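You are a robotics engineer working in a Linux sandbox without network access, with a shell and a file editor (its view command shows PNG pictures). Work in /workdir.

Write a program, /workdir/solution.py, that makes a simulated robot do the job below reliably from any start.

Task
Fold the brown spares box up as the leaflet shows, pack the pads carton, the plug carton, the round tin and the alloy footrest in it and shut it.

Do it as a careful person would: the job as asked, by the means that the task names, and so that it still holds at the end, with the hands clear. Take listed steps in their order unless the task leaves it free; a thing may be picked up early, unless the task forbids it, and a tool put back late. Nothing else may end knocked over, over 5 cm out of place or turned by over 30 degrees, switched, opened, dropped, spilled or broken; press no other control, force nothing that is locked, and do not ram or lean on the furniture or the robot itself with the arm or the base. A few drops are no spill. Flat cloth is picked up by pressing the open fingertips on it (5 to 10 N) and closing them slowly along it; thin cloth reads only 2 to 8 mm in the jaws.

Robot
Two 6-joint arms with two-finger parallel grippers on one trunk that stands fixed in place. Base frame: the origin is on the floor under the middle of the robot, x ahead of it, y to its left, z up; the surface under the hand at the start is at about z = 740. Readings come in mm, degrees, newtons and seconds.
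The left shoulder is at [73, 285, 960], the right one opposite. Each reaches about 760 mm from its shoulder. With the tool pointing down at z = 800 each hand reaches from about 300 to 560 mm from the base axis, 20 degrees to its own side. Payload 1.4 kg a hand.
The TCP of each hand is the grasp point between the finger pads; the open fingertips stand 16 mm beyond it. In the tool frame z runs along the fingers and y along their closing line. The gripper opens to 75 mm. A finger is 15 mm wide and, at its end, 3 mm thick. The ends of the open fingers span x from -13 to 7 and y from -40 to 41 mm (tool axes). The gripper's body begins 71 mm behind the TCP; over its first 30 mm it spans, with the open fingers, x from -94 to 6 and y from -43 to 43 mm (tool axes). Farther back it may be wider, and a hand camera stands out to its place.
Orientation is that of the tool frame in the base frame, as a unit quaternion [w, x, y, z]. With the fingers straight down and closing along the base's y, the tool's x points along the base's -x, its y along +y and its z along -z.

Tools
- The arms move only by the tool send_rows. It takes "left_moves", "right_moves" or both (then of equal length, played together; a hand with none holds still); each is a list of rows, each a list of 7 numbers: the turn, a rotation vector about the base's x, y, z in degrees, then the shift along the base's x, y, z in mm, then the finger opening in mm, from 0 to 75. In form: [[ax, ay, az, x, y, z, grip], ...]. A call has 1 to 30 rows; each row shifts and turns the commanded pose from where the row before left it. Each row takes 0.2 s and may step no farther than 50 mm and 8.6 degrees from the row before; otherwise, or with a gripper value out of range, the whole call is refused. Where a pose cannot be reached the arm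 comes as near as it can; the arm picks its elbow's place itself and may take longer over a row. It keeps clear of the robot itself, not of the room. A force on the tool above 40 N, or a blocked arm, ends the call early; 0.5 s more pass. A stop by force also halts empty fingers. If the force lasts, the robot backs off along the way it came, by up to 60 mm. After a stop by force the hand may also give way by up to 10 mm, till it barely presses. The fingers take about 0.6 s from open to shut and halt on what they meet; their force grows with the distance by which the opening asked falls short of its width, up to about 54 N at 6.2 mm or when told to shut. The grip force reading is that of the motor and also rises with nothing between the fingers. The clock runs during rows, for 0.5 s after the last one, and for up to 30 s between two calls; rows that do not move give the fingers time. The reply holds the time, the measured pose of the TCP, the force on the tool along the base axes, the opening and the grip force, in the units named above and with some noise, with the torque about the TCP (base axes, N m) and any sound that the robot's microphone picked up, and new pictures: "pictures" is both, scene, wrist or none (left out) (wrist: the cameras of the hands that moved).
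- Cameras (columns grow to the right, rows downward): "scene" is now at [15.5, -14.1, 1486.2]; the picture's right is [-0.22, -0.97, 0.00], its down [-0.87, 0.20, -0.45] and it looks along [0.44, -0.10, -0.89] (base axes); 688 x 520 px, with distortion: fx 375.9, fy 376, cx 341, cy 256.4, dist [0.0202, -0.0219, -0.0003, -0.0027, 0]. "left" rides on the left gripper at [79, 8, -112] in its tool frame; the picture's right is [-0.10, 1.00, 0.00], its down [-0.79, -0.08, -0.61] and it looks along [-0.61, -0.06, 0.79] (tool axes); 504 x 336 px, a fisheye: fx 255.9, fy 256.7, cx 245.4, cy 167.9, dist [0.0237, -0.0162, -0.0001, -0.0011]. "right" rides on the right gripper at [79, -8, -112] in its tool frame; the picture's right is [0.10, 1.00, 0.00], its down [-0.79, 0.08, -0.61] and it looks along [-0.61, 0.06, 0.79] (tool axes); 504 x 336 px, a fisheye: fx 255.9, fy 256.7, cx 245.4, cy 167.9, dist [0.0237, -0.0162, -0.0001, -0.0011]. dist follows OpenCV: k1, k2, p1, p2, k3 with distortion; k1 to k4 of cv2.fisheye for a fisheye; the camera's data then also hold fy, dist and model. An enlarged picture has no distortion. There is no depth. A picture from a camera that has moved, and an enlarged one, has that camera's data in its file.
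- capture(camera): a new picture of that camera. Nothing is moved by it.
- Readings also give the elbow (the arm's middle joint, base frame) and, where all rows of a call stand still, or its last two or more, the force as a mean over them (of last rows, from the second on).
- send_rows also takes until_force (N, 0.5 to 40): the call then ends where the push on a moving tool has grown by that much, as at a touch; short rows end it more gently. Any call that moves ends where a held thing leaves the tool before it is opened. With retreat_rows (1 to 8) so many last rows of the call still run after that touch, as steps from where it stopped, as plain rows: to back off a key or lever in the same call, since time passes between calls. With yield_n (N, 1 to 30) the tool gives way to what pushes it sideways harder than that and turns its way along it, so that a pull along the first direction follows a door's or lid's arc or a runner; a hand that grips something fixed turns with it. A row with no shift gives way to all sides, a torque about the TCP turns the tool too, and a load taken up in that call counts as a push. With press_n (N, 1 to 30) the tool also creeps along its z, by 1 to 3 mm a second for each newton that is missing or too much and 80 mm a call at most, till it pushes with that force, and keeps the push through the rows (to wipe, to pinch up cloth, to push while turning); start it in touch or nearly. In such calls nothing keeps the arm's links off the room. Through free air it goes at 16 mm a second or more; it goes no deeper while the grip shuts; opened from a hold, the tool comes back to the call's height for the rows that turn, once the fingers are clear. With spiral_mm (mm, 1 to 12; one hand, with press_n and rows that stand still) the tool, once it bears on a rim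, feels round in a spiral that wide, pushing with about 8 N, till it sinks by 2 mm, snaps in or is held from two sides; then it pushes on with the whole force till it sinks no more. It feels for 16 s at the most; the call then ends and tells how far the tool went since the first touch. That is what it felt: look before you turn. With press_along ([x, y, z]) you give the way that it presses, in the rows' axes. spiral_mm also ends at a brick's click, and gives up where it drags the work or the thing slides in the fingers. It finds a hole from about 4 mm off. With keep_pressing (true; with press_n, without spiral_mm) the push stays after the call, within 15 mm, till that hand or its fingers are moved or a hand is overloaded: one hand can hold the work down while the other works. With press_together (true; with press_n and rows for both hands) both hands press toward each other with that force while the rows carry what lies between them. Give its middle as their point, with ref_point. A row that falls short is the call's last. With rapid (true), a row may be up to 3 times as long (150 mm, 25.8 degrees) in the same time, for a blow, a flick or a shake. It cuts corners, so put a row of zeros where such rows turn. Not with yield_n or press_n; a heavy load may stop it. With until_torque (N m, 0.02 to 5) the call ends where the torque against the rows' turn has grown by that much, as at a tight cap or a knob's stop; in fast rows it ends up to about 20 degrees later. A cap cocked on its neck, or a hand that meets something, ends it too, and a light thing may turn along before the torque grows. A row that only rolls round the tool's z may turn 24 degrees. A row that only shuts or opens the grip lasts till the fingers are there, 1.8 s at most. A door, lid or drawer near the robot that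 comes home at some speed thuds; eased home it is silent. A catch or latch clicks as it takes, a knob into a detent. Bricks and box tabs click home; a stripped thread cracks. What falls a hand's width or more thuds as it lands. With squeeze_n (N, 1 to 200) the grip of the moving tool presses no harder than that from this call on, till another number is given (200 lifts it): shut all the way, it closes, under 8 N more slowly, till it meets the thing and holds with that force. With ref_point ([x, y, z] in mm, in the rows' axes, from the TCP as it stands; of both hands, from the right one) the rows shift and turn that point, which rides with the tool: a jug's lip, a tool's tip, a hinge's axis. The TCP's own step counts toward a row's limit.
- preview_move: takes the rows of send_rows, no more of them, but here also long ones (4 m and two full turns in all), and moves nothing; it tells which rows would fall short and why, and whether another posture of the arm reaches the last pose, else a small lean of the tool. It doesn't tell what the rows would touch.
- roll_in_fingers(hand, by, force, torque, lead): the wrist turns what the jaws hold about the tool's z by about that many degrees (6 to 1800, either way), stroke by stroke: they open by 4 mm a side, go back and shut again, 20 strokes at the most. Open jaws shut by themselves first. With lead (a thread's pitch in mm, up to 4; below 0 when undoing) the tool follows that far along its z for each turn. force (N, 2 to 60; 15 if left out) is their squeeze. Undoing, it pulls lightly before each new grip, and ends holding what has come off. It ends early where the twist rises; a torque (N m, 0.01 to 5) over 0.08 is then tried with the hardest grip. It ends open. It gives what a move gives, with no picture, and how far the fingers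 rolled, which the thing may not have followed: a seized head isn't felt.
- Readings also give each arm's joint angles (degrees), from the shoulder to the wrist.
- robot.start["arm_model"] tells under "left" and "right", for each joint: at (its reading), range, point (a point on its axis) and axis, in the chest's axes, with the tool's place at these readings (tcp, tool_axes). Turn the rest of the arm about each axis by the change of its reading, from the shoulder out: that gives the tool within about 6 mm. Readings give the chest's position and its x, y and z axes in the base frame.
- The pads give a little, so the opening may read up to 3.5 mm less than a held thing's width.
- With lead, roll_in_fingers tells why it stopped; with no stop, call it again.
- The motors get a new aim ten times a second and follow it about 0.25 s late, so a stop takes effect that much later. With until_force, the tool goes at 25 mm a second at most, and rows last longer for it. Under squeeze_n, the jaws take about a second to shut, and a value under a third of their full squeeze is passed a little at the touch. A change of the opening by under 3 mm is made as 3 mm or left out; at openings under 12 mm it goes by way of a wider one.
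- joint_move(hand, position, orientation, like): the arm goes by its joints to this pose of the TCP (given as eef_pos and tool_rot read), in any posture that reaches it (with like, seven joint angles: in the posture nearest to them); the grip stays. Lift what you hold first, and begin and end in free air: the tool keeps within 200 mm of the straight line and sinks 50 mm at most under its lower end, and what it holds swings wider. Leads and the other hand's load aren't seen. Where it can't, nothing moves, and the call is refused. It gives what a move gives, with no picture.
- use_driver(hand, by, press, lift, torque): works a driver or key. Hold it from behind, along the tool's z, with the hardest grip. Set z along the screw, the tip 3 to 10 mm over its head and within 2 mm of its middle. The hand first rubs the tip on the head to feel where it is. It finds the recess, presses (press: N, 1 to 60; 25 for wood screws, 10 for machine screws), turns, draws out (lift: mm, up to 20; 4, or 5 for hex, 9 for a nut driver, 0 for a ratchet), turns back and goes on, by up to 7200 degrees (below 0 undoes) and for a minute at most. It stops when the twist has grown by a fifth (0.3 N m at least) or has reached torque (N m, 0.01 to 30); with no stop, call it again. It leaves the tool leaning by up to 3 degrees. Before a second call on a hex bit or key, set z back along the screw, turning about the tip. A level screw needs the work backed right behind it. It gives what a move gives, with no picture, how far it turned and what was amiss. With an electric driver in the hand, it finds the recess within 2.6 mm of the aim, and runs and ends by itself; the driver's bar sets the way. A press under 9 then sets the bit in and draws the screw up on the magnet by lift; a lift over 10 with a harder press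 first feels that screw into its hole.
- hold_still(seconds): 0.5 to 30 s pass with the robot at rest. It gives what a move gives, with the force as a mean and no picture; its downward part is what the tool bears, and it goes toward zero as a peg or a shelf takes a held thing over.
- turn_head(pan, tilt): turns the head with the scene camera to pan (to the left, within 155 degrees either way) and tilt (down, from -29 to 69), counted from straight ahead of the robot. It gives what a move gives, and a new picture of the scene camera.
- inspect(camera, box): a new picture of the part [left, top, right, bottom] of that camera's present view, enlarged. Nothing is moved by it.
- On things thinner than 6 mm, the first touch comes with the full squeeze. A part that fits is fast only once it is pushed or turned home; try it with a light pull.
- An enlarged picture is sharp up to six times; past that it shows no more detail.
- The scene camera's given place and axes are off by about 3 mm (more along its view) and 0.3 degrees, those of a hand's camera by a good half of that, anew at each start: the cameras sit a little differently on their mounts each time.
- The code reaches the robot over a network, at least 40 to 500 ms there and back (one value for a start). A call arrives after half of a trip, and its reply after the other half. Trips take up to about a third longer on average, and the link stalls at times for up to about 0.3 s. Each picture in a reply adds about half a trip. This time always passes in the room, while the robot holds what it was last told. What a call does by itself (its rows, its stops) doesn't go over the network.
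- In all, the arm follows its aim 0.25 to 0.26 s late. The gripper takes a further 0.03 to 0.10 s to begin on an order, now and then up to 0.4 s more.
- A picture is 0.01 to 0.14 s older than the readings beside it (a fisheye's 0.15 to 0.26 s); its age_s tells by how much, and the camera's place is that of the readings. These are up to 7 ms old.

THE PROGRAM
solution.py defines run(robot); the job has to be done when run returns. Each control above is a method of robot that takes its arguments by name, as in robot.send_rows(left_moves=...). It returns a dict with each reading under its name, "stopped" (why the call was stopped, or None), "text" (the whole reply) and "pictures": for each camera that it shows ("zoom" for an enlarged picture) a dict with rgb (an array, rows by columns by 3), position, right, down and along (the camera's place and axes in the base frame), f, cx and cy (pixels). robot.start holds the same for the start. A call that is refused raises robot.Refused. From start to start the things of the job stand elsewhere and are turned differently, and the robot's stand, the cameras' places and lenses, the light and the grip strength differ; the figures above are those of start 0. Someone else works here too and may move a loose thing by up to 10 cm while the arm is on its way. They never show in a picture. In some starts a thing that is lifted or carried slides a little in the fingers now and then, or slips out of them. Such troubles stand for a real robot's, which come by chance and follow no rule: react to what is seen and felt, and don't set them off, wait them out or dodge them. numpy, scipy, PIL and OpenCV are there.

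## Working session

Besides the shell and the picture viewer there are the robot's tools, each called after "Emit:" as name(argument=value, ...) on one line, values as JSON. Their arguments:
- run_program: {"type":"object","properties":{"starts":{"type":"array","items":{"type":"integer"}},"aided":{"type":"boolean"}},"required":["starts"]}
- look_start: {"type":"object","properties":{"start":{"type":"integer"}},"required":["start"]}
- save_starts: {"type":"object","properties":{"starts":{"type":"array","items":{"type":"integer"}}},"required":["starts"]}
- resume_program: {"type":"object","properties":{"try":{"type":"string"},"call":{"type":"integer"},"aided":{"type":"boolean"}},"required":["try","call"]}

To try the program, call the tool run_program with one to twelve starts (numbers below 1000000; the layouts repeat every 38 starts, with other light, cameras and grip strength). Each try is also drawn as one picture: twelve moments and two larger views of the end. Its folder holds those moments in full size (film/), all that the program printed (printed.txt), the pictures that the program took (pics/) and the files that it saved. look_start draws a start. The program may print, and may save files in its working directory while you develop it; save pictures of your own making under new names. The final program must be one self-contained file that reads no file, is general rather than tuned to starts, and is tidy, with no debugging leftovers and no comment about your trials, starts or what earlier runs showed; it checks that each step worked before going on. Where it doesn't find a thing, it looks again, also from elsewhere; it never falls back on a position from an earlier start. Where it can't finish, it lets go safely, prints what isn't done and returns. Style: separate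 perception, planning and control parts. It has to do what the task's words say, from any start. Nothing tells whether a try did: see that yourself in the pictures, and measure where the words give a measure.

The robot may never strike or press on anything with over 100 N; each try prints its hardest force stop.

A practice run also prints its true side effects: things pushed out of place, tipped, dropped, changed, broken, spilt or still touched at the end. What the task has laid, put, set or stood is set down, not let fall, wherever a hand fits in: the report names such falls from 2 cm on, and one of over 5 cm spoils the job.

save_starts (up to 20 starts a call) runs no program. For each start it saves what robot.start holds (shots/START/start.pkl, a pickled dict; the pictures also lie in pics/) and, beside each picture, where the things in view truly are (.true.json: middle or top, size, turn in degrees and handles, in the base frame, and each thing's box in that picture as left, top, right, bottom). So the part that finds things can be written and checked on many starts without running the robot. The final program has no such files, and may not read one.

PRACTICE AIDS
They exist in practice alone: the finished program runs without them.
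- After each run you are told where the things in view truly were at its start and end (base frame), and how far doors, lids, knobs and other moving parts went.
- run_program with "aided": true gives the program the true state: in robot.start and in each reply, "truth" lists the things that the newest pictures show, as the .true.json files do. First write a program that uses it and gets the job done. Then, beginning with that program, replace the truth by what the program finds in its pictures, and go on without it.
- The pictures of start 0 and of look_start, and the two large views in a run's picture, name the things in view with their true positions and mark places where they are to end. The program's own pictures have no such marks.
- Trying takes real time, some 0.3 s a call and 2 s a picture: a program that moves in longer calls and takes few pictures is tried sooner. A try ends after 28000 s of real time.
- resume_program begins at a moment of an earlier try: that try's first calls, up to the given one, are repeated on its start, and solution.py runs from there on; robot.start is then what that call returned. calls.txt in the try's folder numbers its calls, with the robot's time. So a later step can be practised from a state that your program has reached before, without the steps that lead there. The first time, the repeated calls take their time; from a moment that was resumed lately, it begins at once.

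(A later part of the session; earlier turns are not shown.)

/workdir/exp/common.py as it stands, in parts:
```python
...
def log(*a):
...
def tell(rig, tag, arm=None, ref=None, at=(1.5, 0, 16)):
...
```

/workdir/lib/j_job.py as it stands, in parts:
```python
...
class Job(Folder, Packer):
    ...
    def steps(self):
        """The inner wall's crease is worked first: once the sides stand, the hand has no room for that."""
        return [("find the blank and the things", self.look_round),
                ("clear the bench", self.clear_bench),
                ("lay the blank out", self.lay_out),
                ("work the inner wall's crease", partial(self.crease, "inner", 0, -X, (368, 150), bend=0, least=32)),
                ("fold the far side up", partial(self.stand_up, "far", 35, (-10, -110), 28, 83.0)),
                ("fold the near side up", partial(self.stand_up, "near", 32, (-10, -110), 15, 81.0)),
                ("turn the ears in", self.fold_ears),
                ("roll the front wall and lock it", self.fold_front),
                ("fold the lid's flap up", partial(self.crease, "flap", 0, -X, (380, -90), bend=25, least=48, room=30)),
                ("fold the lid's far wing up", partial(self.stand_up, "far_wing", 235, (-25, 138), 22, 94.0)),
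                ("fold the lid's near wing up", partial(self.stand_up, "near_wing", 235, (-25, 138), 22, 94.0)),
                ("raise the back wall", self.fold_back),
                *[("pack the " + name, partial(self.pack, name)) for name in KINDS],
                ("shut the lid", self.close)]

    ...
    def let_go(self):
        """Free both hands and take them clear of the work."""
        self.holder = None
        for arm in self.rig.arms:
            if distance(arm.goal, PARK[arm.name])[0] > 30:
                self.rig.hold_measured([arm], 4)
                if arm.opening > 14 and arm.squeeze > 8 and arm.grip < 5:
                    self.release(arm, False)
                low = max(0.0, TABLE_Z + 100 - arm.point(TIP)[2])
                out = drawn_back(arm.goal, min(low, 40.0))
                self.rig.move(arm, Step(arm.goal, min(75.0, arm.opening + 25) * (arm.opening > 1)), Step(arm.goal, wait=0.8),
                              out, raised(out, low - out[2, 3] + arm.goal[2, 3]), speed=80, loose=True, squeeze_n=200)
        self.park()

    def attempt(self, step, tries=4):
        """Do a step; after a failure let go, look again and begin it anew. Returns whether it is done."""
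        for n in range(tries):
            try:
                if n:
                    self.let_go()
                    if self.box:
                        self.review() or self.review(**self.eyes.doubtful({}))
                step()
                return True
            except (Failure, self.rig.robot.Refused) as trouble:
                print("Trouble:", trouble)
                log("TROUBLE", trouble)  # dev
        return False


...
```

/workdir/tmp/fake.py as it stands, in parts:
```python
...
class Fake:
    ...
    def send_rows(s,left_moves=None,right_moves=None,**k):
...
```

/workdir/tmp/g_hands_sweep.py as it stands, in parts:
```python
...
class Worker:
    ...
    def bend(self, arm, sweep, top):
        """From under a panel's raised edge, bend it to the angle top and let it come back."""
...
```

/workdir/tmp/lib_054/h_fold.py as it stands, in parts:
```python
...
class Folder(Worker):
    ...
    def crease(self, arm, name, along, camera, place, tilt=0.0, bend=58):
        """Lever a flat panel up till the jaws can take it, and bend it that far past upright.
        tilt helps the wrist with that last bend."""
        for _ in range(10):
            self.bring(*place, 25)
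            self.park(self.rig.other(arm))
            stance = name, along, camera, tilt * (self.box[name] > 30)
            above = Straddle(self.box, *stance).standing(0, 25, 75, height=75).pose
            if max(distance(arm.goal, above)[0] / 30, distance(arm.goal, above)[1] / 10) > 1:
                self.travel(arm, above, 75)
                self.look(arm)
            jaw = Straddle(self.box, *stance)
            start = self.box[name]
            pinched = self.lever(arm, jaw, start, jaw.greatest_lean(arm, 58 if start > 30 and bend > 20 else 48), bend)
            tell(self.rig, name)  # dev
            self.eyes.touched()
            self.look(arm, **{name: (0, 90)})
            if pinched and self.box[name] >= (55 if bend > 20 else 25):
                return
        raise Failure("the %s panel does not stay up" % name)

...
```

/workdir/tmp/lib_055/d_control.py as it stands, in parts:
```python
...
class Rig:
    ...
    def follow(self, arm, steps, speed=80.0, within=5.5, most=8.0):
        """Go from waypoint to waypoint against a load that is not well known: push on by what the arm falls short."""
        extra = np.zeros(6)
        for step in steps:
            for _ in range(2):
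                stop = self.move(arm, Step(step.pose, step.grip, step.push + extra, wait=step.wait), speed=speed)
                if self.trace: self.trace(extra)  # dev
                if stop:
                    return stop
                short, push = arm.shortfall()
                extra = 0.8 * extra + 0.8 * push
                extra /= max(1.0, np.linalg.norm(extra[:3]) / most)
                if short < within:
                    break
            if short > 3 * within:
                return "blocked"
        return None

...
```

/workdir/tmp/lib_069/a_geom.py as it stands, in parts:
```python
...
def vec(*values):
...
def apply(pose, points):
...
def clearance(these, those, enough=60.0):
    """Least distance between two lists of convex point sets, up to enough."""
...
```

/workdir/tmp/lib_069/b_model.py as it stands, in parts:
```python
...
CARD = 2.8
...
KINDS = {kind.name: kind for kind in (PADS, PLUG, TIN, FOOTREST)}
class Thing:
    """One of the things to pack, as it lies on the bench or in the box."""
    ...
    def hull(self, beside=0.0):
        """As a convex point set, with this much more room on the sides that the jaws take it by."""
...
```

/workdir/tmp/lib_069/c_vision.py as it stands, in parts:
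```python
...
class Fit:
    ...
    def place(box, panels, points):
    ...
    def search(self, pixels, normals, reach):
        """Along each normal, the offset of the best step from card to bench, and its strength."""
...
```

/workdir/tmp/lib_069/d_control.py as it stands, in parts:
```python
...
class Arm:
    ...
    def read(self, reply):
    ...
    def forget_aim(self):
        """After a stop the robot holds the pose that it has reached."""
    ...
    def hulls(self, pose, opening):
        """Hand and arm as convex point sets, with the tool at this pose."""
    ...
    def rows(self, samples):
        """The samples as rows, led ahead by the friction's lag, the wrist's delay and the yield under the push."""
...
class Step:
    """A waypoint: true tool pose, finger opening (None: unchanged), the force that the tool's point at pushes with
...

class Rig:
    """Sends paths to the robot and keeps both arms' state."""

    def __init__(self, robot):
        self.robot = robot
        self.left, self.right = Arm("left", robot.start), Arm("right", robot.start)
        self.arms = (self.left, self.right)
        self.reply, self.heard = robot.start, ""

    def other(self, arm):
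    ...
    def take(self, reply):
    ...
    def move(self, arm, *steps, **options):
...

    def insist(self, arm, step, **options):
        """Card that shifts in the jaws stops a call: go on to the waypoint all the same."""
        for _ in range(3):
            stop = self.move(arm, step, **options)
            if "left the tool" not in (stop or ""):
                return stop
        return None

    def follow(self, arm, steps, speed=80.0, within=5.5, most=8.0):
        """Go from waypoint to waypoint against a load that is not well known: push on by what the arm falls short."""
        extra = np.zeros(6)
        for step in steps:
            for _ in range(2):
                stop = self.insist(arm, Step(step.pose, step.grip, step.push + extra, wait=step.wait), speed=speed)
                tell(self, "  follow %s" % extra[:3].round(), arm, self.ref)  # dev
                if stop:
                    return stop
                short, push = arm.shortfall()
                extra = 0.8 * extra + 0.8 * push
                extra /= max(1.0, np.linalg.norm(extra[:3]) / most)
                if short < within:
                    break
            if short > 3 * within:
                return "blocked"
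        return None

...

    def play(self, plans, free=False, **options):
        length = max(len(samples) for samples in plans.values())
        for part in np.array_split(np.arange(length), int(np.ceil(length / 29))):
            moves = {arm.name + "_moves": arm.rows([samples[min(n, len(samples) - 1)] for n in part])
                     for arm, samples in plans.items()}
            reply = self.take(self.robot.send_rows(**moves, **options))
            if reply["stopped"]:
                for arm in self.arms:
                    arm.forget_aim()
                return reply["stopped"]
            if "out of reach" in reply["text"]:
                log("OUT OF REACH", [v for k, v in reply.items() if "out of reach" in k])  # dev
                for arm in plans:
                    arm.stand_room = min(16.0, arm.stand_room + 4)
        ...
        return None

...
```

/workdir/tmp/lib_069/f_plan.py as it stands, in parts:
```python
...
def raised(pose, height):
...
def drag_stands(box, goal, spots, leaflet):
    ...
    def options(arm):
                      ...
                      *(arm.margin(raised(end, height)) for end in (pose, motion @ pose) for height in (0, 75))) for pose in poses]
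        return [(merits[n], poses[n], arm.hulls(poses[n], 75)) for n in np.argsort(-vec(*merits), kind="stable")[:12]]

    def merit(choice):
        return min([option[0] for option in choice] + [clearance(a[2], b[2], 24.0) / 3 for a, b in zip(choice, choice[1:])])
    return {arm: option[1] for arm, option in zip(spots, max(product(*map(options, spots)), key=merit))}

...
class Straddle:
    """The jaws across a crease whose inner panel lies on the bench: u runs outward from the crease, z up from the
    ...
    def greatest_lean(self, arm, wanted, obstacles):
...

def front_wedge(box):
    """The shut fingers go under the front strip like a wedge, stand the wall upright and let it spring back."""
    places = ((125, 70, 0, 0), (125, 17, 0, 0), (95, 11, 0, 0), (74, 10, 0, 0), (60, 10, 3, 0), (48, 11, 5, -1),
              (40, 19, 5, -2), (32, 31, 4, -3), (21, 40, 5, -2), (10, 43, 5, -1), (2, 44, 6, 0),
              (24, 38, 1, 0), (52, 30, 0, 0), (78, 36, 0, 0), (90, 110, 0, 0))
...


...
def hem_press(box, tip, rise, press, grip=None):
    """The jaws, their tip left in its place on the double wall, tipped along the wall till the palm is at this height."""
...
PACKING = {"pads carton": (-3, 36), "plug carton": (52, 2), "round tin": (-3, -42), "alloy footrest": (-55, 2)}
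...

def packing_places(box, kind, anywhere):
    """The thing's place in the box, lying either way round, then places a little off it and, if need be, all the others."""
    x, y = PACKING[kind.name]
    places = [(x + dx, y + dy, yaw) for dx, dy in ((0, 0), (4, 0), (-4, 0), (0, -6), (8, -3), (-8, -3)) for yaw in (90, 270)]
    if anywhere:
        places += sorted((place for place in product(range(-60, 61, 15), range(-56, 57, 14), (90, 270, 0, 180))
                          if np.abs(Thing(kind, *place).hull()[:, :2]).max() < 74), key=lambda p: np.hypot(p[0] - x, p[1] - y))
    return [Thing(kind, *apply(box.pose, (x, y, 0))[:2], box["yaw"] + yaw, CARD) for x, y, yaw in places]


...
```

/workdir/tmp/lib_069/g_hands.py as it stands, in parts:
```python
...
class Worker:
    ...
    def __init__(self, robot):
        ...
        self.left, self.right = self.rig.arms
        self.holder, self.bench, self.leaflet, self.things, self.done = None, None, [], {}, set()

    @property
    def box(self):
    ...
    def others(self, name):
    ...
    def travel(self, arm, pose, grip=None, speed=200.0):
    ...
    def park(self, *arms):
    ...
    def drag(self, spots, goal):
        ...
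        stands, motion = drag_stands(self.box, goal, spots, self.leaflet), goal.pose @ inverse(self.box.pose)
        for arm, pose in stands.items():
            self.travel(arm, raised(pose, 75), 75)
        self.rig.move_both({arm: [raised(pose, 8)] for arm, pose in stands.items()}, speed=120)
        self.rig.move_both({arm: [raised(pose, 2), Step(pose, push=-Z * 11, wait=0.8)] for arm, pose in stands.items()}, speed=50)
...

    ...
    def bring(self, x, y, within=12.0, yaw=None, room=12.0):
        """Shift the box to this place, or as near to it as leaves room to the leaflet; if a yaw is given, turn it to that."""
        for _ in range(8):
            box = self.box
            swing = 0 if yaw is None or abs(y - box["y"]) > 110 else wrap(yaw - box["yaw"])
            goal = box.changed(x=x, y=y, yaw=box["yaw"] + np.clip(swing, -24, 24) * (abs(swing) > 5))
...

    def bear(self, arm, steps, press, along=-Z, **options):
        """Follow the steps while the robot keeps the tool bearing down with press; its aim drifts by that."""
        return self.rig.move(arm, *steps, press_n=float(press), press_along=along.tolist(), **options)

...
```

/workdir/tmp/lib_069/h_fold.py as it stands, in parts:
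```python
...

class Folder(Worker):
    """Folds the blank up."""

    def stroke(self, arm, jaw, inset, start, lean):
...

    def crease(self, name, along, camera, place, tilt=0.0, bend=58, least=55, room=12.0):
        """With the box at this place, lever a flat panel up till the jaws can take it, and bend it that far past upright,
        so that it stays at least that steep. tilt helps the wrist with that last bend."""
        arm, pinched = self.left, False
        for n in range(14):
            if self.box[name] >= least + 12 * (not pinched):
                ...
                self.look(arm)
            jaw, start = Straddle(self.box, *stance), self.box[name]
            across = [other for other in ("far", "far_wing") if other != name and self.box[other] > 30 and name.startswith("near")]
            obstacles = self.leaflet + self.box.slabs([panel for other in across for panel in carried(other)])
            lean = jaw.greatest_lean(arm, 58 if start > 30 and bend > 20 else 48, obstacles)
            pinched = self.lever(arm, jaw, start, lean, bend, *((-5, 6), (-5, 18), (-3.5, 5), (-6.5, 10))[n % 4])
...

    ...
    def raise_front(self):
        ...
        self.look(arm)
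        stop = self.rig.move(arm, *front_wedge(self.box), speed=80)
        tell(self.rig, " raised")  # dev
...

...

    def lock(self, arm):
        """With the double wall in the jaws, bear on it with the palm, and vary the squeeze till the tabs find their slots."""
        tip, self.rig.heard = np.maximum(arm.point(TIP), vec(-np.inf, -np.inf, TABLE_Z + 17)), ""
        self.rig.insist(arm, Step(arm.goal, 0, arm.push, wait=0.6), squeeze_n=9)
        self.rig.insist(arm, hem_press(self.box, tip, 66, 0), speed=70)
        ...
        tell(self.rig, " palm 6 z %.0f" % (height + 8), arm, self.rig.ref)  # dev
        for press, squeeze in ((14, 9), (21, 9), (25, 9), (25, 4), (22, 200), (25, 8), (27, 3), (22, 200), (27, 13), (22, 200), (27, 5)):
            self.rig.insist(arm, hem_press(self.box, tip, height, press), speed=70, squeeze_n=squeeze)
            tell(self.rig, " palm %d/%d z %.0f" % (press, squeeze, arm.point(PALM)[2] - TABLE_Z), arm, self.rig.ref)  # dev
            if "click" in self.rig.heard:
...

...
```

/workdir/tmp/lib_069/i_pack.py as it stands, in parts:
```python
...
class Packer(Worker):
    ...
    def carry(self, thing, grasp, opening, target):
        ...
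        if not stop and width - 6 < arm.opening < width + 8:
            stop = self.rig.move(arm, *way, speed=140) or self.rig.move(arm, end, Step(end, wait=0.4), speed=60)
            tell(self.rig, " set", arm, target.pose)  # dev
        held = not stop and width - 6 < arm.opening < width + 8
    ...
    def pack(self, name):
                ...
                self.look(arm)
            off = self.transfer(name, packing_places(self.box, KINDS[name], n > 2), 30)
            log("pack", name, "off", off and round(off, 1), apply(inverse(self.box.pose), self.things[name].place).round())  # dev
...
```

```bash
cd /workdir; head -30 lib/a_geom.py; python3 - <<'EOF'
import re
def sub(path, old, new, count=1):
    s = open(path).read()
    assert s.count(old) >= 1, (path, old)
    if count == 1: assert s.count(old) == 1, (path, old, s.count(old))
    open(path, 'w').write(s.replace(old, new))

# 1. continue after "left the tool"
sub('lib/d_control.py', '''    def insist(self, arm, step, **options):
        """Card that shifts in the jaws stops a call: go on to the waypoint all the same."""
        for _ in range(3):
            stop = self.move(arm, step, **options)
            if "left the tool" not in (stop or ""):
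                return stop
        return None

''', '')
sub('lib/d_control.py', 'stop = self.insist(arm, Step(', 'stop = self.move(arm, Step(')
sub('lib/h_fold.py', 'self.rig.insist(', 'self.rig.move(', 0)
sub('lib/d_control.py', '''    def play(self, plans, free=False, **options):
        length = max(len(samples) for samples in plans.values())
        for part in np.array_split(np.arange(length), int(np.ceil(length / 29))):
            moves = {arm.name + "_moves": arm.rows([samples[min(n, len(samples) - 1)] for n in part])
                     for arm, samples in plans.items()}
            reply = self.take(self.robot.send_rows(**moves, **options))
            if reply["stopped"]:
                for arm in self.arms:
                    arm.forget_aim()
                return reply["stopped"]
''', '''    def play(self, plans, free=False, restarts=4, **options):
        """Send the samples. Card that shifts in the jaws stops a call like a lost load: so often, go on from there."""
        length = max(len(samples) for samples in plans.values())
        plans = {arm: samples + samples[-1:] * (length - len(samples)) for arm, samples in plans.items()}
        for part in np.array_split(np.arange(length), int(np.ceil(length / 29))):
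            moves = {arm.name + "_moves": arm.rows([samples[n] for n in part]) for arm, samples in plans.items()}
            reply = self.take(self.robot.send_rows(**moves, **options))
            if reply["stopped"]:
                for arm in self.arms:
                    arm.forget_aim()
                if restarts and "left the tool" in reply["stopped"]:
                    row = re.search(r"row (\\d+)", reply["stopped"])
                    first = part[min(int(row[1]), len(part)) - 1 if row else -1]
                    log("   restart at", first, "of", length)  # dev
                    return self.play({arm: eased_in(samples[first:]) for arm, samples in plans.items()}, free, restarts - 1, **options)
                return reply["stopped"]
''')
sub('lib/d_control.py', '''class Rig:
''', '''def eased_in(samples):
    """The samples, after a few that build up the first one's push."""
    q, grip, push = samples[0]
    return [(q, grip, push * share) for share in (0.2, 0.4, 0.6, 0.8)] + samples


class Rig:
''')
sub('lib/g_hands.py', 'press_n=float(press), press_along=along.tolist(), **options)', 'restarts=0, press_n=float(press), press_along=along.tolist(), **options)')
sub('lib/i_pack.py', '''            stop = self.rig.move(arm, *way, speed=140) or self.rig.move(arm, end, Step(end, wait=0.4), speed=60)
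''', '''            stop = (self.rig.move(arm, *way, speed=140, restarts=0)
                    or self.rig.move(arm, end, Step(end, wait=0.4), speed=60, restarts=0))
''')

# 2. retries
sub('lib/g_hands.py', '''self.things, self.done = None, None, [], {}, set()
''', '''self.things, self.done = None, None, [], {}, set()
        self.retry = 0
''')
sub('lib/g_hands.py', '''        for _ in range(8):
            box = self.box
''', '''        within = max(7.0, within / (1 + self.retry))
        for _ in range(8):
            box = self.box
''')
sub('lib/j_job.py', '''    def attempt(self, step, tries=4):''', '''    def attempt(self, step, tries=6):''')
sub('lib/j_job.py', '''        for n in range(tries):
            try:
                if n:
''', '''        for self.retry in range(tries):
            try:
                if self.retry:
''')
sub('lib/j_job.py', '''(368, 150), bend=0, least=32))''', '''(360, 165), bend=0, least=28, most=88))''')

# 3. two-handed drags
sub('lib/g_hands.py', '''        for arm, pose in stands.items():
            self.travel(arm, raised(pose, 75), 75)
''', '''        if len(stands) > 1:
            self.park(self.right)
        for arm, pose in stands.items():
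            self.travel(arm, raised(pose, 75), 75)
''')

# 4. creases and wedge
sub('lib/h_fold.py', '''bend=58, least=55, room=12.0):
        """With the box at this place, lever a flat panel up till the jaws can take it, and bend it that far past upright,
        so that it stays at least that steep. tilt helps the wrist with that last bend."""
        arm, pinched = self.left, False
''', '''bend=58, least=55, most=180, room=12.0):
        """With the box at this place, lever a flat panel up till the jaws can take it, and bend it that far past upright,
        so that it stays at least that steep. No stroke takes it past most; tilt helps the wrist with the last bend.
        A low panel that has not risen under a stroke is taken for flat."""
        arm, pinched, before = self.left, False, -90.0
''')
sub('lib/h_fold.py', '''            jaw, start = Straddle(self.box, *stance), self.box[name]
''', '''            jaw = Straddle(self.box, *stance)
            start, before = self.box[name] * (self.box[name] > min(25, before + 4)), self.box[name]
''')
sub('lib/h_fold.py', '''jaw.greatest_lean(arm, 58 if start > 30 and bend > 20 else 48, obstacles)''',
    '''jaw.greatest_lean(arm, int(np.clip(most - 24 - start, 20, 58 if start > 30 and bend > 20 else 48)), obstacles)''')
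sub('lib/f_plan.py', '''def front_wedge(box):
    """The shut fingers go under the front strip like a wedge, stand the wall upright and let it spring back."""
    places = ((125, 70, 0, 0), (125, 17, 0, 0), (95, 11, 0, 0), (74, 10, 0, 0), (60, 10, 3, 0), (48, 11, 5, -1),
''', '''def front_wedge(box, low=10):
    """The shut fingers go under the front strip like a wedge, that low, stand the wall upright and let it spring back."""
    places = ((125, 70, 0, 0), (125, 17, 0, 0), (95, low + 1, 0, 0), (74, low, 0, 0), (60, low, 3, 0), (48, low + 1, 5, -1),
''')
sub('lib/h_fold.py', '''*front_wedge(self.box), speed=80)''', '''*front_wedge(self.box, (9, 4, 0, 6)[self.retry % 4]), speed=80)''')

# 5. lock
sub('lib/h_fold.py', '''        for press, squeeze in ((14, 9), (21, 9), (25, 9), (25, 4), (22, 200), (25, 8), (27, 3), (22, 200), (27, 13), (22, 200), (27, 5)):
            self.rig.move(arm, hem_press(self.box, tip, height, press), speed=70, squeeze_n=squeeze)
''', '''        for press, squeeze, grip in LOCK_PRESSES:
            self.rig.move(arm, *[hem_press(self.box, tip, height, press, grip)] * (1 + (grip != arm.grip)), speed=70, squeeze_n=squeeze)
''')
sub('lib/h_fold.py', '''

class Folder(Worker):''', '''# The palm's press on the double wall, and the jaws' squeeze and opening.
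LOCK_PRESSES = ((14, 9, 0), (21, 9, 0), (25, 9, 0), (25, 4, 0), (22, 200, 0), (25, 8, 0), (27, 3, 0), (22, 200, 0),
                (27, 13, 0), (22, 200, 0), (27, 5, 0), (27, 200, 12), (27, 9, 0), (27, 3, 0), (27, 200, 15), (27, 4, 0),
                (22, 200, 0), (27, 5, 0))


class Folder(Worker):''')
EOF
grep -n "^import\|^from" lib/a_geom.py; grep -n "rows(" lib/*.py; cat tmp/t3.py | head -40
```

```text
from functools import partial
from itertools import product, takewhile

import cv2
import numpy as np
from scipy.linalg import block_diag
from scipy.optimize import nnls
from scipy.spatial import ConvexHull
from scipy.spatial.transform import Rotation

# ======================================================================
# Geometry: frames, arm kinematics, cameras (mm and degrees throughout)
# ======================================================================

TABLE_Z = 740.0
X, Y, Z = np.eye(3)


def vec(*values):
    return np.array(values, float)


def unit(v):
    return np.asarray(v, float) / np.linalg.norm(v)


def wrap(angle):
    return (angle + 180.0) % 360.0 - 180.0


1:from functools import partial
2:from itertools import product, takewhile
4:import cv2
5:import numpy as np
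6:from scipy.linalg import block_diag
7:from scipy.optimize import nnls
8:from scipy.spatial import ConvexHull
9:from scipy.spatial.transform import Rotation
lib/d_control.py:191:    def rows(self, samples):
lib/d_control.py:278:            moves = {arm.name + "_moves": arm.rows([samples[n] for n in part]) for arm, samples in plans.items()}
lib/d_control.py:279:            reply = self.take(self.robot.send_rows(**moves, **options))
exec(open('/workdir/tmp/dev.py').read())
job=ckof('runs/069_start81/ck_3_86.pkl'); arm=job.left
for x,y,yaw in ((380,129,7.2),(368,150,7),(368,150,0),(368,150,-7),(380,132,-7),(385,140,10),(360,165,7),(360,165,-7),(350,150,7),(345,165,-7),(360,185,0),(378,155,8)):
    b=job.box.changed(x=x,y=y,yaw=yaw); jaw=Straddle(b,'inner',0,-X)
    P=[jaw.standing(0,25,75,height=75),jaw.standing(-5,13,75,height=60),jaw.standing(-6.5,13,75,height=12),jaw.standing(-6.5,13,75),jaw.standing(0,12,68,height=50),jaw.standing(48,3,45)]
    print(x,y,yaw,[round(arm.margin(p.pose),1) for p in P], jaw.greatest_lean(arm,48,job.leaflet))
job=ckof('runs/069_start76/ck_2_40.pkl'); job.eyes.box=job.box.changed(x=378,y=115,yaw=45.3)
box=job.box; yaw,lean,tip=SURVEY['right'][1]; rp=hand(yaw,lean,box.pose[:3,3]+tip)
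for swing in (-24,):
  for b0 in (45.3,33,21):
    box=box.changed(yaw=b0)
    goal=box.changed(x=375,y=125,yaw=box['yaw']+swing); across=(0,50,-50,90,-90)
    st=drag_stands(box,goal,{job.left:[vec(dx,115,CARD) for dx in across],job.right:[vec(dx,-100,CARD) for dx in across]},job.leaflet)
    L,R=st[job.left],st[job.right]; m=goal.pose@inverse(box.pose)
    print(b0,apply(L,TIP).round(),apply(R,TIP).round(),'to survey',clearance(job.left.hulls(raised(L,75),75),job.right.hulls(rp,75),80),'pair',clearance(job.left.hulls(L,75),job.right.hulls(R,75),120),'end',clearance(job.left.hulls(m@L,75),job.right.hulls(m@R,75),120), [round(a.margin(p)) for a,p in st.items()])
```

```bash
cd /workdir; for d in runs/06[39]_start*; do echo "$(basename $d): $(grep -E 'palm [0-9]+/|SOUND' $d/log.txt | sed -E 's/.*palm ([0-9]+\/[0-9]+) z ([0-9]+) r g ([0-9.]+) gF ([0-9]+).*/\1:\3/; s/.*SOUND.*click.*/CLICK/; s/.*SOUND.*//' | tr '\n' ' ' | cut -c1-330)"; done; cat tmp/dev.py
```

```text
063_start38: 14/9:9.0 21/9:9.0 25/9:9.0 25/4:9.2 22/200:8.3 25/8:9.0 CLICK 27/3:9.7 
063_start41: 14/9:9.1 21/9:9.1 25/9:9.1 25/4:9.4 22/200:8.6 25/8:9.1 CLICK 27/3:9.4 
063_start43: 14/9:9.0 21/9:9.0 25/9:9.2 CLICK 25/4:9.4 
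063_start47: 14/9:8.9 21/9:8.9 25/9:8.9 25/4:9.4 22/200:8.4 25/8:9.1 CLICK 27/3:9.6 
063_start49: 14/9:9.0 21/9:9.0 25/9:9.0 25/4:9.3 22/200:8.3 25/8:9.0 CLICK 27/3:9.9 
063_start50: 14/9:9.2 21/9:9.2 25/9:9.2 CLICK 25/4:9.6 
063_start55: 14/9:8.9 21/9:8.9 25/9:8.9 25/4:9.4 22/200:8.4 25/8:9.1 CLICK 27/3:9.6 
063_start59: 14/9:9.0 21/9:9.0 25/9:9.3 CLICK 25/4:9.3 
063_start62: 14/9:8.8 21/9:8.8 25/9:8.8 25/4:9.2 22/200:8.4 25/8:9.2 CLICK 27/3:9.6 
063_start66: 
063_start68: 14/9:8.8 21/9:9.2 25/9:9.2 CLICK 25/4:9.5 
063_start74: 14/9:9.4 21/9:9.4 25/9:9.4 CLICK 25/4:9.7 
069_start104: 14/9:8.5 21/9:8.5 25/9:8.5 25/4:8.5 22/200:8.5 25/8:8.5 27/3:8.5 22/200:8.5 27/13:8.5 22/200:8.5 27/5:8.5 14/9:8.7 21/9:8.7 25/9:8.7 25/4:8.7 22/200:8.7 25/8:8.7 27/3:8.7 22/200:8.7 27/13:8.7 22/200:8.7 27/5:8.7 14/9:8.5 21/9:8.5 25/9:8.5 25/4:8.5 22/200:8.5 25/8:8.5 27/3:8.7 22/200:8.5 27/13:8.7 22/200:8.7 27/5:8.7 14/9:8.5 21/
069_start106: 14/9:9.0 21/9:9.0 25/9:9.0 25/4:9.0 22/200:8.4 25/8:9.0 CLICK 27/3:9.3 
069_start112: 14/9:8.9 21/9:8.9 25/9:8.9 25/4:9.2 22/200:8.2 25/8:8.9 CLICK 27/3:9.9 
069_start76: 
069_start79: 14/9:8.8 21/9:8.8 25/9:8.8 25/4:9.1 22/200:8.4 25/8:8.8 CLICK 27/3:9.8 
069_start81: 
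069_start85: 14/9:8.9 21/9:8.9 25/9:8.9 25/4:9.6 CLICK 22/200:8.6 
069_start87: 
069_start88: 14/9:8.4 21/9:8.4 25/9:8.4 25/4:8.4 22/200:8.4 25/8:8.4 27/3:8.4 22/200:8.4 27/13:8.4 22/200:8.4 27/5:8.4 14/9:8.6 21/9:8.6 25/9:8.6 25/4:8.6 22/200:8.6 25/8:8.6 27/3:8.6 22/200:8.6 27/13:8.6 22/200:8.6 27/5:8.6 14/9:9.2 21/9:9.2 CLICK 25/9:9.2 
069_start90: 14/9:9.0 21/9:9.4 CLICK 25/9:9.4 
069_start93: 14/9:9.0 21/9:9.2 25/9:9.2 CLICK 25/4:9.4 
069_start97: 14/9:8.9 21/9:9.1 25/9:9.1 CLICK 25/4:9.5 
import sys,glob,json,pickle,os
sys.path.insert(0,'/workdir/tmp')
from mont import mont
for f in sorted(glob.glob('/workdir/lib/[a-j]_*.py')): exec(compile(open(f).read(),f,'exec'))
np.set_printoptions(linewidth=200,suppress=True,precision=1)
TRUTH={}; log=print; truth_of=lambda r:{}; tell=seen=lambda *a,**k:None
def loadview(base):
    c=json.load(open(base+'.json')); c['rgb']=cv2.imread(base+'.png')[...,::-1].copy(); return View(c)
def startof(s): return pickle.load(open(f'/workdir/shots/{s%38}/start.pkl','rb'))
def truthof(s):
    T={}
    for c in ('scene','left','right'):
        for t in json.load(open(f'/workdir/shots/{s%38}/pics/000_{c}.true.json'))['things']: T[t['name']]=t
    return T
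class Stub:
    def __init__(s,n): s.start=startof(n); s.calls=0
def jobof(n): return Job(Stub(n))
def _unflat(o, seen, robot):
    if isinstance(o, tuple) and o and isinstance(o[0], str) and o[0][:1] == '@':
        if o[0] == '@robot': return robot
        if o[0] == '@ref': return seen[o[1]]
        x = seen[o[1]] = object.__new__(globals()[o[2]]); x.__dict__.update(_unflat(o[3], seen, robot)); return x
    if isinstance(o, dict): return {k: _unflat(v, seen, robot) for k, v in o.items()}
    if isinstance(o, (list, tuple)): return type(o)(_unflat(v, seen, robot) for v in o)
    return o
def ckof(path): return _unflat(pickle.load(open(path,'rb'))[1],{},None)
def draw(view,box,cam=None,fit=None,k=1.0,col=(0,255,0)):
    im=cv2.resize(view.rgb[...,::-1].copy(),None,fx=k,fy=k,interpolation=cv2.INTER_CUBIC)
    fr=box.frames()
    for n,p in PANELS.items():
        o=p.outline; pts=np.concatenate([np.linspace(a,b,8) for a,b in zip(o,np.roll(o,-1,0))])
        uv=(view.project(apply(fr[n],np.c_[pts,np.full(len(pts),CARD)]),cam)+0.5)*k-0.5
        cv2.polylines(im,[np.round(np.clip(uv,-5e3,5e3)*8).astype(np.int32)],True,col,1,cv2.LINE_AA,3)
    if fit is not None and fit.count:
        for p,g in zip(fit.pixels,fit.good): cv2.circle(im,tuple(int(x) for x in (p+0.5)*k),1,(255,255,0) if g else (0,0,255),-1)
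    return im
```

```bash
cd /workdir; for d in runs/069_start{104,88,106,112,79,85,90,93,97}; do echo "$(basename $d): $(grep -E 'palm [0-9]+|squeezed|SOUND|follow' $d/log.txt | grep -B3 -A8 squeezed | sed -E 's/.*(palm [0-9\/]+|squeezed|follow).* r g ([0-9.]+) gF ([0-9]+).*(STOP.*)?/\1:\2:\3/; s/.*SOUND.*click.*/CLICK/; s/.*SOUND.*//; s/palm //' | tr '\n' ' ' | cut -c1-700)"; done; grep -c "left the tool" runs/069_start*/log.txt; grep -h "left the tool" runs/069_start*/log.txt | sed -E 's/^\[[0-9.]+\] *([a-z_]+).*/\1/' | sort | uniq -c
```

```text
069_start104: follow:20.1:2 follow:10.2:11 follow:8.3:34 squeezed:8.3:34 6:8.7:35 14/9:8.5:35 21/9:8.5:34 25/9:8.5:34 25/4:8.5:34 22/200:8.5:35 25/8:8.5:35 27/3:8.5:35 -- follow:10.0:7 follow:9.9:6 follow:8.5:27 squeezed:8.5:27 6:8.7:28 14/9:8.7:27 21/9:8.7:28 25/9:8.7:27 25/4:8.7:27 22/200:8.7:27 25/8:8.7:27 27/3:8.7:27 -- follow:9.2:8 follow:9.2:7 follow:8.5:34 squeezed:8.5:34 6:8.7:34 14/9:8.5:33 21/9:8.5:33 25/9:8.5:34 25/4:8.5:33 22/200:8.5:34 25/8:8.5:34 27/3:8.7:34 -- follow:20.6:6 follow:9.4:6 follow:8.3:29 squeezed:8.3:29 6:8.5:30 14/9:8.5:31 21/9:8.5:30 25/9:8.5:30 25/4:8.5:30 22/200:8.5:30 25/8:8.5:31 27/3:8.5:30 
069_start88: follow:20.5:2 follow:10.3:21 follow:8.4:31 squeezed:8.4:31 6:8.4:32 14/9:8.4:32 21/9:8.4:32 25/9:8.4:32 25/4:8.4:32 22/200:8.4:32 25/8:8.4:32 27/3:8.4:32 -- follow:9.2:6 follow:8.4:35 follow:8.4:35 squeezed:8.4:35 6:8.6:35 14/9:8.6:36 21/9:8.6:36 25/9:8.6:36 25/4:8.6:36 22/200:8.6:36 25/8:8.6:36 27/3:8.6:36 -- follow:8.9:8 follow:8.4:57 follow:8.4:58 squeezed:8.4:57 6:9.2:9 14/9:9.2:9 21/9:9.2:10 CLICK 25/9:9.2:10 
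069_start106: follow:20.0:2 follow:8.1:53 follow:8.1:54 squeezed:8.1:54 6:9.0:12 14/9:9.0:11 21/9:9.0:12 25/9:9.0:12 25/4:9.0:7 22/200:8.4:54 25/8:9.0:9 CLICK 
069_start112: follow:21.8:14 follow:11.6:20 follow:7.9:55 squeezed:7.9:55 6:8.9:12 14/9:8.9:12 21/9:8.9:12 25/9:8.9:12 25/4:9.2:7 22/200:8.2:55 25/8:8.9:9 CLICK 
069_start79: follow:22.8:21 follow:12.2:27 follow:8.0:51 squeezed:8.0:51 6:9.1:11 14/9:8.8:11 21/9:8.8:11 25/9:8.8:11 25/4:9.1:6 22/200:8.4:50 25/8:8.8:12 CLICK 
069_start85: follow:20.1:2 follow:9.9:6 follow:8.2:35 squeezed:8.2:35 6:8.9:12 14/9:8.9:11 21/9:8.9:12 25/9:8.9:12 25/4:9.6:8 CLICK 22/200:8.6:51 
069_start90: follow:20.2:3 follow:10.4:10 follow:7.9:54 squeezed:7.9:54 6:8.6:10 14/9:9.0:11 21/9:9.4:12 CLICK 25/9:9.4:12 
069_start93: follow:19.9:7 follow:10.5:16 follow:8.2:48 squeezed:8.2:48 6:8.8:11 14/9:9.0:12 21/9:9.2:13 25/9:9.2:13 CLICK 25/4:9.4:7 
069_start97: follow:21.7:11 follow:11.6:21 follow:8.2:56 squeezed:8.2:56 6:8.9:11 14/9:8.9:11 21/9:9.1:12 25/9:9.1:12 CLICK 25/4:9.5:7 
runs/069_start104/log.txt:0
runs/069_start106/log.txt:0
runs/069_start112/log.txt:1
runs/069_start76/log.txt:0
runs/069_start79/log.txt:0
runs/069_start81/log.txt:1
runs/069_start85/log.txt:2
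runs/069_start87/log.txt:1
runs/069_start88/log.txt:0
runs/069_start90/log.txt:0
runs/069_start93/log.txt:1
runs/069_start97/log.txt:1
      1 far_wing
      1 follow
      2 lever
      1 rolled
      2 set
```

```bash
cd /workdir; grep -A22 -m2 "palm 22/200" runs/069_start104/stops.txt | cut -c1-250 | head -30; echo; grep -A22 -m1 "palm 25/4" runs/069_start106/stops.txt | cut -c1-250; ls runs/069_start104 | head -40; for d in runs/0{5,6}[0-9]_start*; do [ -f $d/log.txt ] && grep -E 'palm 6|squeezed|follow' $d/log.txt | grep -B2 -A1 squeezed | sed -E 's/.*(palm [0-9\/]+|squeezed|follow).* r g ([0-9.]+) gF ([0-9]+).*(STOP.*)?/\1:\2:\3/; s/palm //' | tr '\n' ' ' | cut -c1-400 | sed "s/^/$(basename $d) /"; done | grep squeezed
```

```text
 palm 22/200 z 70
t: 827.1
left_eef_pos: [317.8, 59.5, 758.1]
left_tool_rot: [-0.004, -0.048, 0.976, -0.211]
left_ft_force: [-1.2, 4.0, 20.3]
left_still pressing with: 20
left_moment: [0.01, -0.15, 0.04]
left_opening: 0.0
left_finger_force: 36.4
left_joint angles: [29.3, 34.4, 0.0, 120.8, 11.6, 69.4, 37.3]
left_elbow: [208.0, 217.0, 1177.8]
right_eef_pos: [322.2, -69.8, 770.6]
right_tool_rot: [-0.185, -0.059, 0.981, -0.018]
right_ft_force: [2.4, -1.7, 21.8]
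right_moment: [0.22, -1.64, 0.64]
right_opening: 8.5
right_finger_force: 34.6
right_joint angles: [33.9, 57.4, 0.0, 75.6, 66.6, 81.1, 25.5]
right_elbow: [261.1, -165.0, 1102.1]
right joints allow a turn about the tool's z of: [90.0, -150.0]
chest position: [-0.1, 0.1, 960.0]
chest axes: [[1.0, 0.0, 0.0004], [0.0, 1.0, -0.0001], [-0.0004, 0.0001, 1.0]]
head pan, tilt: [12.0, 62.1]
--
 palm 22/200 z 70
t: 830.6
left_eef_pos: [317.8, 59.5, 758.1]
left_tool_rot: [-0.004, -0.048, 0.976, -0.211]
left_ft_force: [-0.7, 4.5, 20.8]
left_still pressing with: 20

 palm 25/4 z 70
t: 933.3
left_eef_pos: [334.5, 58.5, 756.3]
left_tool_rot: [-0.008, -0.037, 0.979, -0.199]
left_ft_force: [-0.5, 3.1, 22.0]
left_still pressing with: 20
left_moment: [0.05, -0.03, 0.0]
left_opening: 0.0
left_finger_force: 41.8
left_joint angles: [28.6, 37.5, 0.0, 114.7, 16.4, 69.9, 34.9]
left_elbow: [218.8, 213.9, 1169.0]
right_eef_pos: [335.1, -74.7, 778.5]
right_tool_rot: [-0.222, -0.011, 0.975, -0.022]
right_ft_force: [3.6, 1.0, 24.8]
right_moment: [0.1, -2.24, 0.48]
right_opening: 9.0
right_finger_force: 7.4
right_joint angles: [31.1, 62.0, 0.0, 66.9, 74.8, 79.4, 27.6]
right_elbow: [277.0, -169.0, 1084.0]
right joints allow a turn about the tool's z of: [90.0, -150.0]
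chest position: [-0.4, 0.3, 960.0]
chest axes: [[1.0, 0.0, 0.0005], [0.0, 1.0, -0.0001], [-0.0005, 0.0001, 1.0]]
head pan, tilt: [12.0, 62.0]
calls.txt
ck_1_12.pkl
ck_2_49.pkl
ck_3_89.pkl
ck_4_123.pkl
ck_5_192.pkl
ck_6_241.pkl
ck_7_308.pkl
film
film.png
joints.txt
log.txt
pics
printed.txt
solution.py
stops.txt
050_start23 squeezed:0.0:45 squeezed:8.4:35 
051_start23 squeezed:8.4:43 
052_start23 squeezed:19.9:2 squeezed:12.0:7 squeezed:8.4:38 squeezed:8.4:38 
053_start23 squeezed:19.9:1 squeezed:9.0:12 squeezed:9.7:5 6:9.4:4 
055_start1 squeezed:9.2:7 6:9.2:7 
055_start28 squeezed:11.1:16 6:9.7:8 
055_start34 squeezed:9.9:6 6:9.9:6 
055_start9 squeezed:10.4:6 6:10.0:4 
056_start1 follow:29.7:18 follow:30.4:8 squeezed:9.6:5 6/9:8.9:32 -- follow:28.4:3 follow:28.4:3 squeezed:8.6:54 6/9:9.6:10 
056_start12 follow:30.5:1 follow:30.5:1 squeezed:8.4:2 6/9:2.8:10 -- follow:31.6:23 follow:30.2:7 squeezed:10.1:8 6/9:9.5:6 
056_start23 follow:35.5:0 follow:35.1:0 squeezed:8.0:0 6/9:0.0:0 -- follow:33.4:1 follow:30.2:12 squeezed:9.7:9 6/9:9.2:13 
056_start24 follow:30.6:0 follow:30.6:0 squeezed:8.6:0 6/9:2.9:8 -- follow:28.6:0 follow:28.6:0 squeezed:8.2:0 6/9:2.7:10 -- follow:30.6:0 follow:30.6:0 squeezed:9.4:0 6/9:2.6:10 
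057_start1 follow:28.7:5 follow:28.7:5 squeezed:8.9:6 6/9:10.6:1 
057_start11 follow:35.7:1 follow:35.7:0 squeezed:9.8:12 6/9:9.8:10 -- follow:52.5:53 follow:52.5:53 squeezed:52.5:52 
057_start12 follow:51.5:55 follow:51.5:55 squeezed:9.2:2 6/9:9.0:0 
057_start17 follow:51.2:50 follow:51.2:50 squeezed:10.6:14 6/9:10.9:9 -- follow:29.4:1 follow:29.4:1 squeezed:9.9:8 6/9:9.2:6 -- follow:29.7:0 follow:29.7:0 squeezed:8.2:53 6/9:9.2:12 
057_start23 follow:52.9:56 follow:52.9:56 squeezed:52.9:57 
057_start24 follow:53.4:54 follow:53.4:53 squeezed:53.3:53 
057_start28 follow:53.1:53 follow:53.1:52 squeezed:53.1:53 
057_start9 follow:53.3:50 follow:53.3:49 squeezed:53.3:49 
062_start23 follow:12.6:31 follow:8.2:57 squeezed:8.0:56 6:8.8:11 
063_start38 follow:11.1:23 follow:8.1:54 squeezed:8.1:54 6:9.0:10 
063_start41 follow:8.2:48 follow:8.2:52 squeezed:8.2:51 6:9.1:12 
063_start43 follow:12.2:25 follow:8.1:55 squeezed:8.1:55 6:8.7:12 
063_start47 follow:12.7:24 follow:8.2:46 squeezed:8.2:45 6:8.9:11 
063_start49 follow:10.9:16 follow:8.0:54 squeezed:8.0:54 6:9.0:11 
063_start50 follow:12.5:33 follow:8.9:49 squeezed:8.2:45 6:8.9:10 
063_start55 follow:11.3:22 follow:8.2:50 squeezed:7.9:49 6:8.9:12 
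063_start59 follow:9.6:18 follow:8.1:57 squeezed:8.1:57 6:9.0:11 
063_start62 follow:11.0:22 follow:8.2:44 squeezed:8.2:44 6:8.8:12 
063_start68 follow:8.2:51 follow:8.2:54 squeezed:8.2:54 6:8.8:9 
063_start74 follow:13.0:54 follow:8.3:55 squeezed:7.9:55 6:8.6:12 
069_start104 follow:10.2:11 follow:8.3:34 squeezed:8.3:34 6:8.7:35 -- follow:9.9:6 follow:8.5:27 squeezed:8.5:27 6:8.7:28 -- follow:9.2:7 follow:8.5:34 squeezed:8.5:34 6:8.7:34 -- follow:9.4:6 follow:8.3:29 squeezed:8.3:29 6:8.5:30 
069_start106 follow:8.1:53 follow:8.1:54 squeezed:8.1:54 6:9.0:12 
069_start112 follow:11.6:20 follow:7.9:55 squeezed:7.9:55 6:8.9:12 
069_start79 follow:12.2:27 follow:8.0:51 squeezed:8.0:51 6:9.1:11 
069_start85 follow:9.9:6 follow:8.2:35 squeezed:8.2:35 6:8.9:12 
069_start88 follow:10.3:21 follow:8.4:31 squeezed:8.4:31 6:8.4:32 -- follow:8.4:35 follow:8.4:35 squeezed:8.4:35 6:8.6:35 -- follow:8.4:57 follow:8.4:58 squeezed:8.4:57 6:9.2:9 
069_start90 follow:10.4:10 follow:7.9:54 squeezed:7.9:54 6:8.6:10 
069_start93 follow:10.5:16 follow:8.2:48 squeezed:8.2:48 6:8.8:11 
069_start97 follow:11.6:21 follow:8.2:56 squeezed:8.2:56 6:8.9:11 
```

```bash
cd /workdir; python3 - <<'EOF'
def sub(path, old, new, count=1):
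    s = open(path).read()
    assert s.count(old) >= 1, (path, old)
    if count == 1: assert s.count(old) == 1, (path, old, s.count(old))
    open(path, 'w').write(s.replace(old, new))
sub('lib/a_geom.py', 'from functools import partial', 'import re\nfrom functools import partial')
sub('lib/h_fold.py', '''    def lock(self, arm):
''', '''    def ease_grip(self, arm):
        """Let the shut jaws hold lightly. Jaws that have stalled take no small order, so they are opened and shut anew."""
        def jaws(opening):
            return Step(arm.goal, opening, arm.push), Step(arm.goal, opening, arm.push, wait=0.6)
        for opening in (14, 16, 18):
            self.rig.move(arm, Step(arm.goal, 0, arm.push, wait=0.6), squeeze_n=9)
            tell(self.rig, " eased", arm, self.rig.ref)  # dev
            if arm.squeeze < 21:
                return
            self.rig.move(arm, *jaws(opening), *jaws(0), squeeze_n=200)

    def lock(self, arm):
''')
sub('lib/h_fold.py', '''        self.rig.move(arm, Step(arm.goal, 0, arm.push, wait=0.6), squeeze_n=9)
        self.rig.move(arm, hem_press(self.box, tip, 66, 0), speed=70)
''', '''        self.ease_grip(arm)
        self.rig.move(arm, hem_press(self.box, tip, 66, 0), speed=70, squeeze_n=9)
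''')
sub('lib/f_plan.py', '''        return [(merits[n], poses[n], arm.hulls(poses[n], 75)) for n in np.argsort(-vec(*merits), kind="stable")[:12]]

    def merit(choice):
        return min([option[0] for option in choice] + [clearance(a[2], b[2], 24.0) / 3 for a, b in zip(choice, choice[1:])])
''', '''        return [(merits[n], poses[n], arm.hulls(poses[n], 75), arm.hulls(motion @ poses[n], 75))
                for n in np.argsort(-vec(*merits), kind="stable")[:12]]

    def merit(choice):
        apart = [clearance(a[end], b[end], 24.0) / 3 for a, b in zip(choice, choice[1:]) for end in (2, 3)]
        return min([option[0] for option in choice] + apart)
''')
sub('lib/f_plan.py', '''def packing_places(box, kind, anywhere):
    """The thing's place in the box, lying either way round, then places a little off it and, if need be, all the others."""
    x, y = PACKING[kind.name]
    places = [(x + dx, y + dy, yaw) for dx, dy in ((0, 0), (4, 0), (-4, 0), (0, -6), (8, -3), (-8, -3)) for yaw in (90, 270)]
    if anywhere:
        places += sorted((place for place in product(range(-60, 61, 15), range(-56, 57, 14), (90, 270, 0, 180))
                          if np.abs(Thing(kind, *place).hull()[:, :2]).max() < 74), key=lambda p: np.hypot(p[0] - x, p[1] - y))
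    return [Thing(kind, *apply(box.pose, (x, y, 0))[:2], box["yaw"] + yaw, CARD) for x, y, yaw in places]
''', '''def packing_places(box, kind, others, anywhere):
    """The thing's place in the box, lying either way round, and places a little off it, those with room to the other
    things first; then, if need be, all the others."""
    def placed(x, y, yaw):
        return Thing(kind, *apply(box.pose, (x, y, 0))[:2], box["yaw"] + yaw, CARD)
    x, y = PACKING[kind.name]
    shifts = (0, 0), (4, 0), (-4, 0), (0, -3), (0, -6), (8, -3), (-8, -3)
    near = [placed(x + dx, y + dy, yaw) for dx, dy in shifts for yaw in (90, 270)]
    near.sort(key=lambda place: -min(9, round(clearance([place.hull()], [other.hull() for other in others], 9.0))))
    grid = product(range(-60, 61, 15), range(-56, 57, 14), (90, 270, 0, 180)) if anywhere else ()
    inside = [place for place in grid if np.abs(Thing(kind, *place).hull()[:, :2]).max() < 74]
    return near + [placed(*place) for place in sorted(inside, key=lambda p: np.hypot(p[0] - x, p[1] - y))]
''')
sub('lib/i_pack.py', 'packing_places(self.box, KINDS[name], n > 2)', 'packing_places(self.box, KINDS[name], self.others(name), n > 2)')
EOF
time python3 tmp/t3.py; grep -n "def clearance" -A16 lib/a_geom.py; grep -n "class Thing" -A32 lib/b_model.py
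```

```text
380 129 7.2 [np.float64(6.6), np.float64(-4.0), np.float64(-3.3), np.float64(-3.0), np.float64(5.6), np.float64(51.0)] 48
368 150 7 [np.float64(17.8), np.float64(7.5), np.float64(8.4), np.float64(8.7), np.float64(17.0), np.float64(50.0)] 48
368 150 0 [np.float64(21.6), np.float64(13.7), np.float64(14.8), np.float64(15.2), np.float64(22.4), np.float64(47.0)] 48
368 150 -7 [np.float64(24.3), np.float64(19.6), np.float64(22.1), np.float64(22.4), np.float64(27.4), np.float64(44.3)] 48
380 132 -7 [np.float64(18.4), np.float64(10.1), np.float64(11.4), np.float64(11.7), np.float64(18.2), np.float64(45.0)] 48
385 140 10 [np.float64(6.3), np.float64(-4.5), np.float64(-3.8), np.float64(-3.5), np.float64(5.2), np.float64(51.5)] 48
360 165 7 [np.float64(22.8), np.float64(15.4), np.float64(16.4), np.float64(16.7), np.float64(24.7), np.float64(46.6)] 48
360 165 -7 [np.float64(27.5), np.float64(23.6), np.float64(29.6), np.float64(30.6), np.float64(30.8), np.float64(40.3)] 48
350 150 7 [np.float64(22.4), np.float64(14.1), np.float64(15.0), np.float64(15.4), np.float64(23.7), np.float64(41.6)] 48
345 165 -7 [np.float64(29.4), np.float64(25.6), np.float64(25.2), np.float64(25.1), np.float64(26.5), np.float64(32.8)] 48
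360 185 0 [np.float64(27.6), np.float64(23.2), np.float64(29.1), np.float64(30.1), np.float64(30.8), np.float64(43.1)] 48
378 155 8 [np.float64(14.8), np.float64(4.6), np.float64(5.4), np.float64(5.8), np.float64(13.9), np.float64(49.8)] 48
45.3 [296. 196. 743.] [449.  45. 744.] to survey 4.5457559437894903e-13 pair 29.648941274002187 end 29.235341334697278 [31, 16]
33 [315. 211. 743.] [474.  58. 745.] to survey 1.1854142745768664e-12 pair 34.72208023041557 end 27.990463764517596 [41, 24]
21 [337. 222. 743.] [414.  22. 743.] to survey 9.889944396266197 pair 42.29544957297931 end 24.592209606760253 [51, 18]
235:def clearance(these, those, enough=60.0):
236-    """Least distance between two lists of convex point sets, up to enough."""
237-    for a in these:
238-        for b in those:
239-            if np.maximum(a.min(0) - b.max(0), b.min(0) - a.max(0)).max() < enough:
240-                enough = min(enough, gap(a, b))
241-    return enough
242-
243-
244-def hidden_by(hulls, points, eye, margin):
245-    """Which points lie behind any of the convex point sets, as seen from the eye."""
246-    hidden = np.zeros(len(points), bool)
247-    for hull in hulls:
248-        planes = ConvexHull(hull).equations
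249-        start = planes[:, :3] @ eye + planes[:, 3] - margin
250-        rate = (points - eye) @ planes[:, :3].T
251-        share = -start / np.where(np.abs(rate) < 1e-9, 1e-9, rate)
136:class Thing:
137-    """One of the things to pack, as it lies on the bench or in the box."""
138-
139-    def __init__(self, kind, x, y, yaw, floor=0.0):
140-        self.kind, self.place, self.yaw = kind, vec(x, y, TABLE_Z + floor), yaw
141-
142-    @property
143-    def pose(self):
144-        return frame(turn(Z, self.yaw), self.place)
145-
146-    def turned(self, yaw):
147-        return Thing(self.kind, *self.place[:2], yaw, self.place[2] - TABLE_Z)
148-
149-    def hull(self, beside=0.0):
150-        """As a convex point set, with this much more room on the sides that the jaws take it by."""
151-        x, y, height = self.kind.size * (0.5, 0.5, 1) + (beside / 2, beside, 0)
152-        outline = circle(y)[::2] if self.kind.round else rectangle(-x, x, -y, y)
153-        return apply(self.pose, [(*point, z) for point in outline for z in (0, height)])
154-
155-    def off(self, other):
156-        """By how many mm it lies off another place, counting its turn at its ends."""
157-        swing = 0 if self.kind.round else sind(self.yaw - other.yaw) * self.kind.size[0] / 2
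158-        return np.linalg.norm((self.place - other.place)[:2]) + abs(swing)
159-
160-
161-LEAFLET_WIDTH = 420.0
162-LEAFLET = np.array(corners((0, 185), (-210, 210), (0,)) + corners((92,), (-210, 210), (265,)), float)
real	0m4.835s
user	0m4.745s
sys	0m0.116s
```

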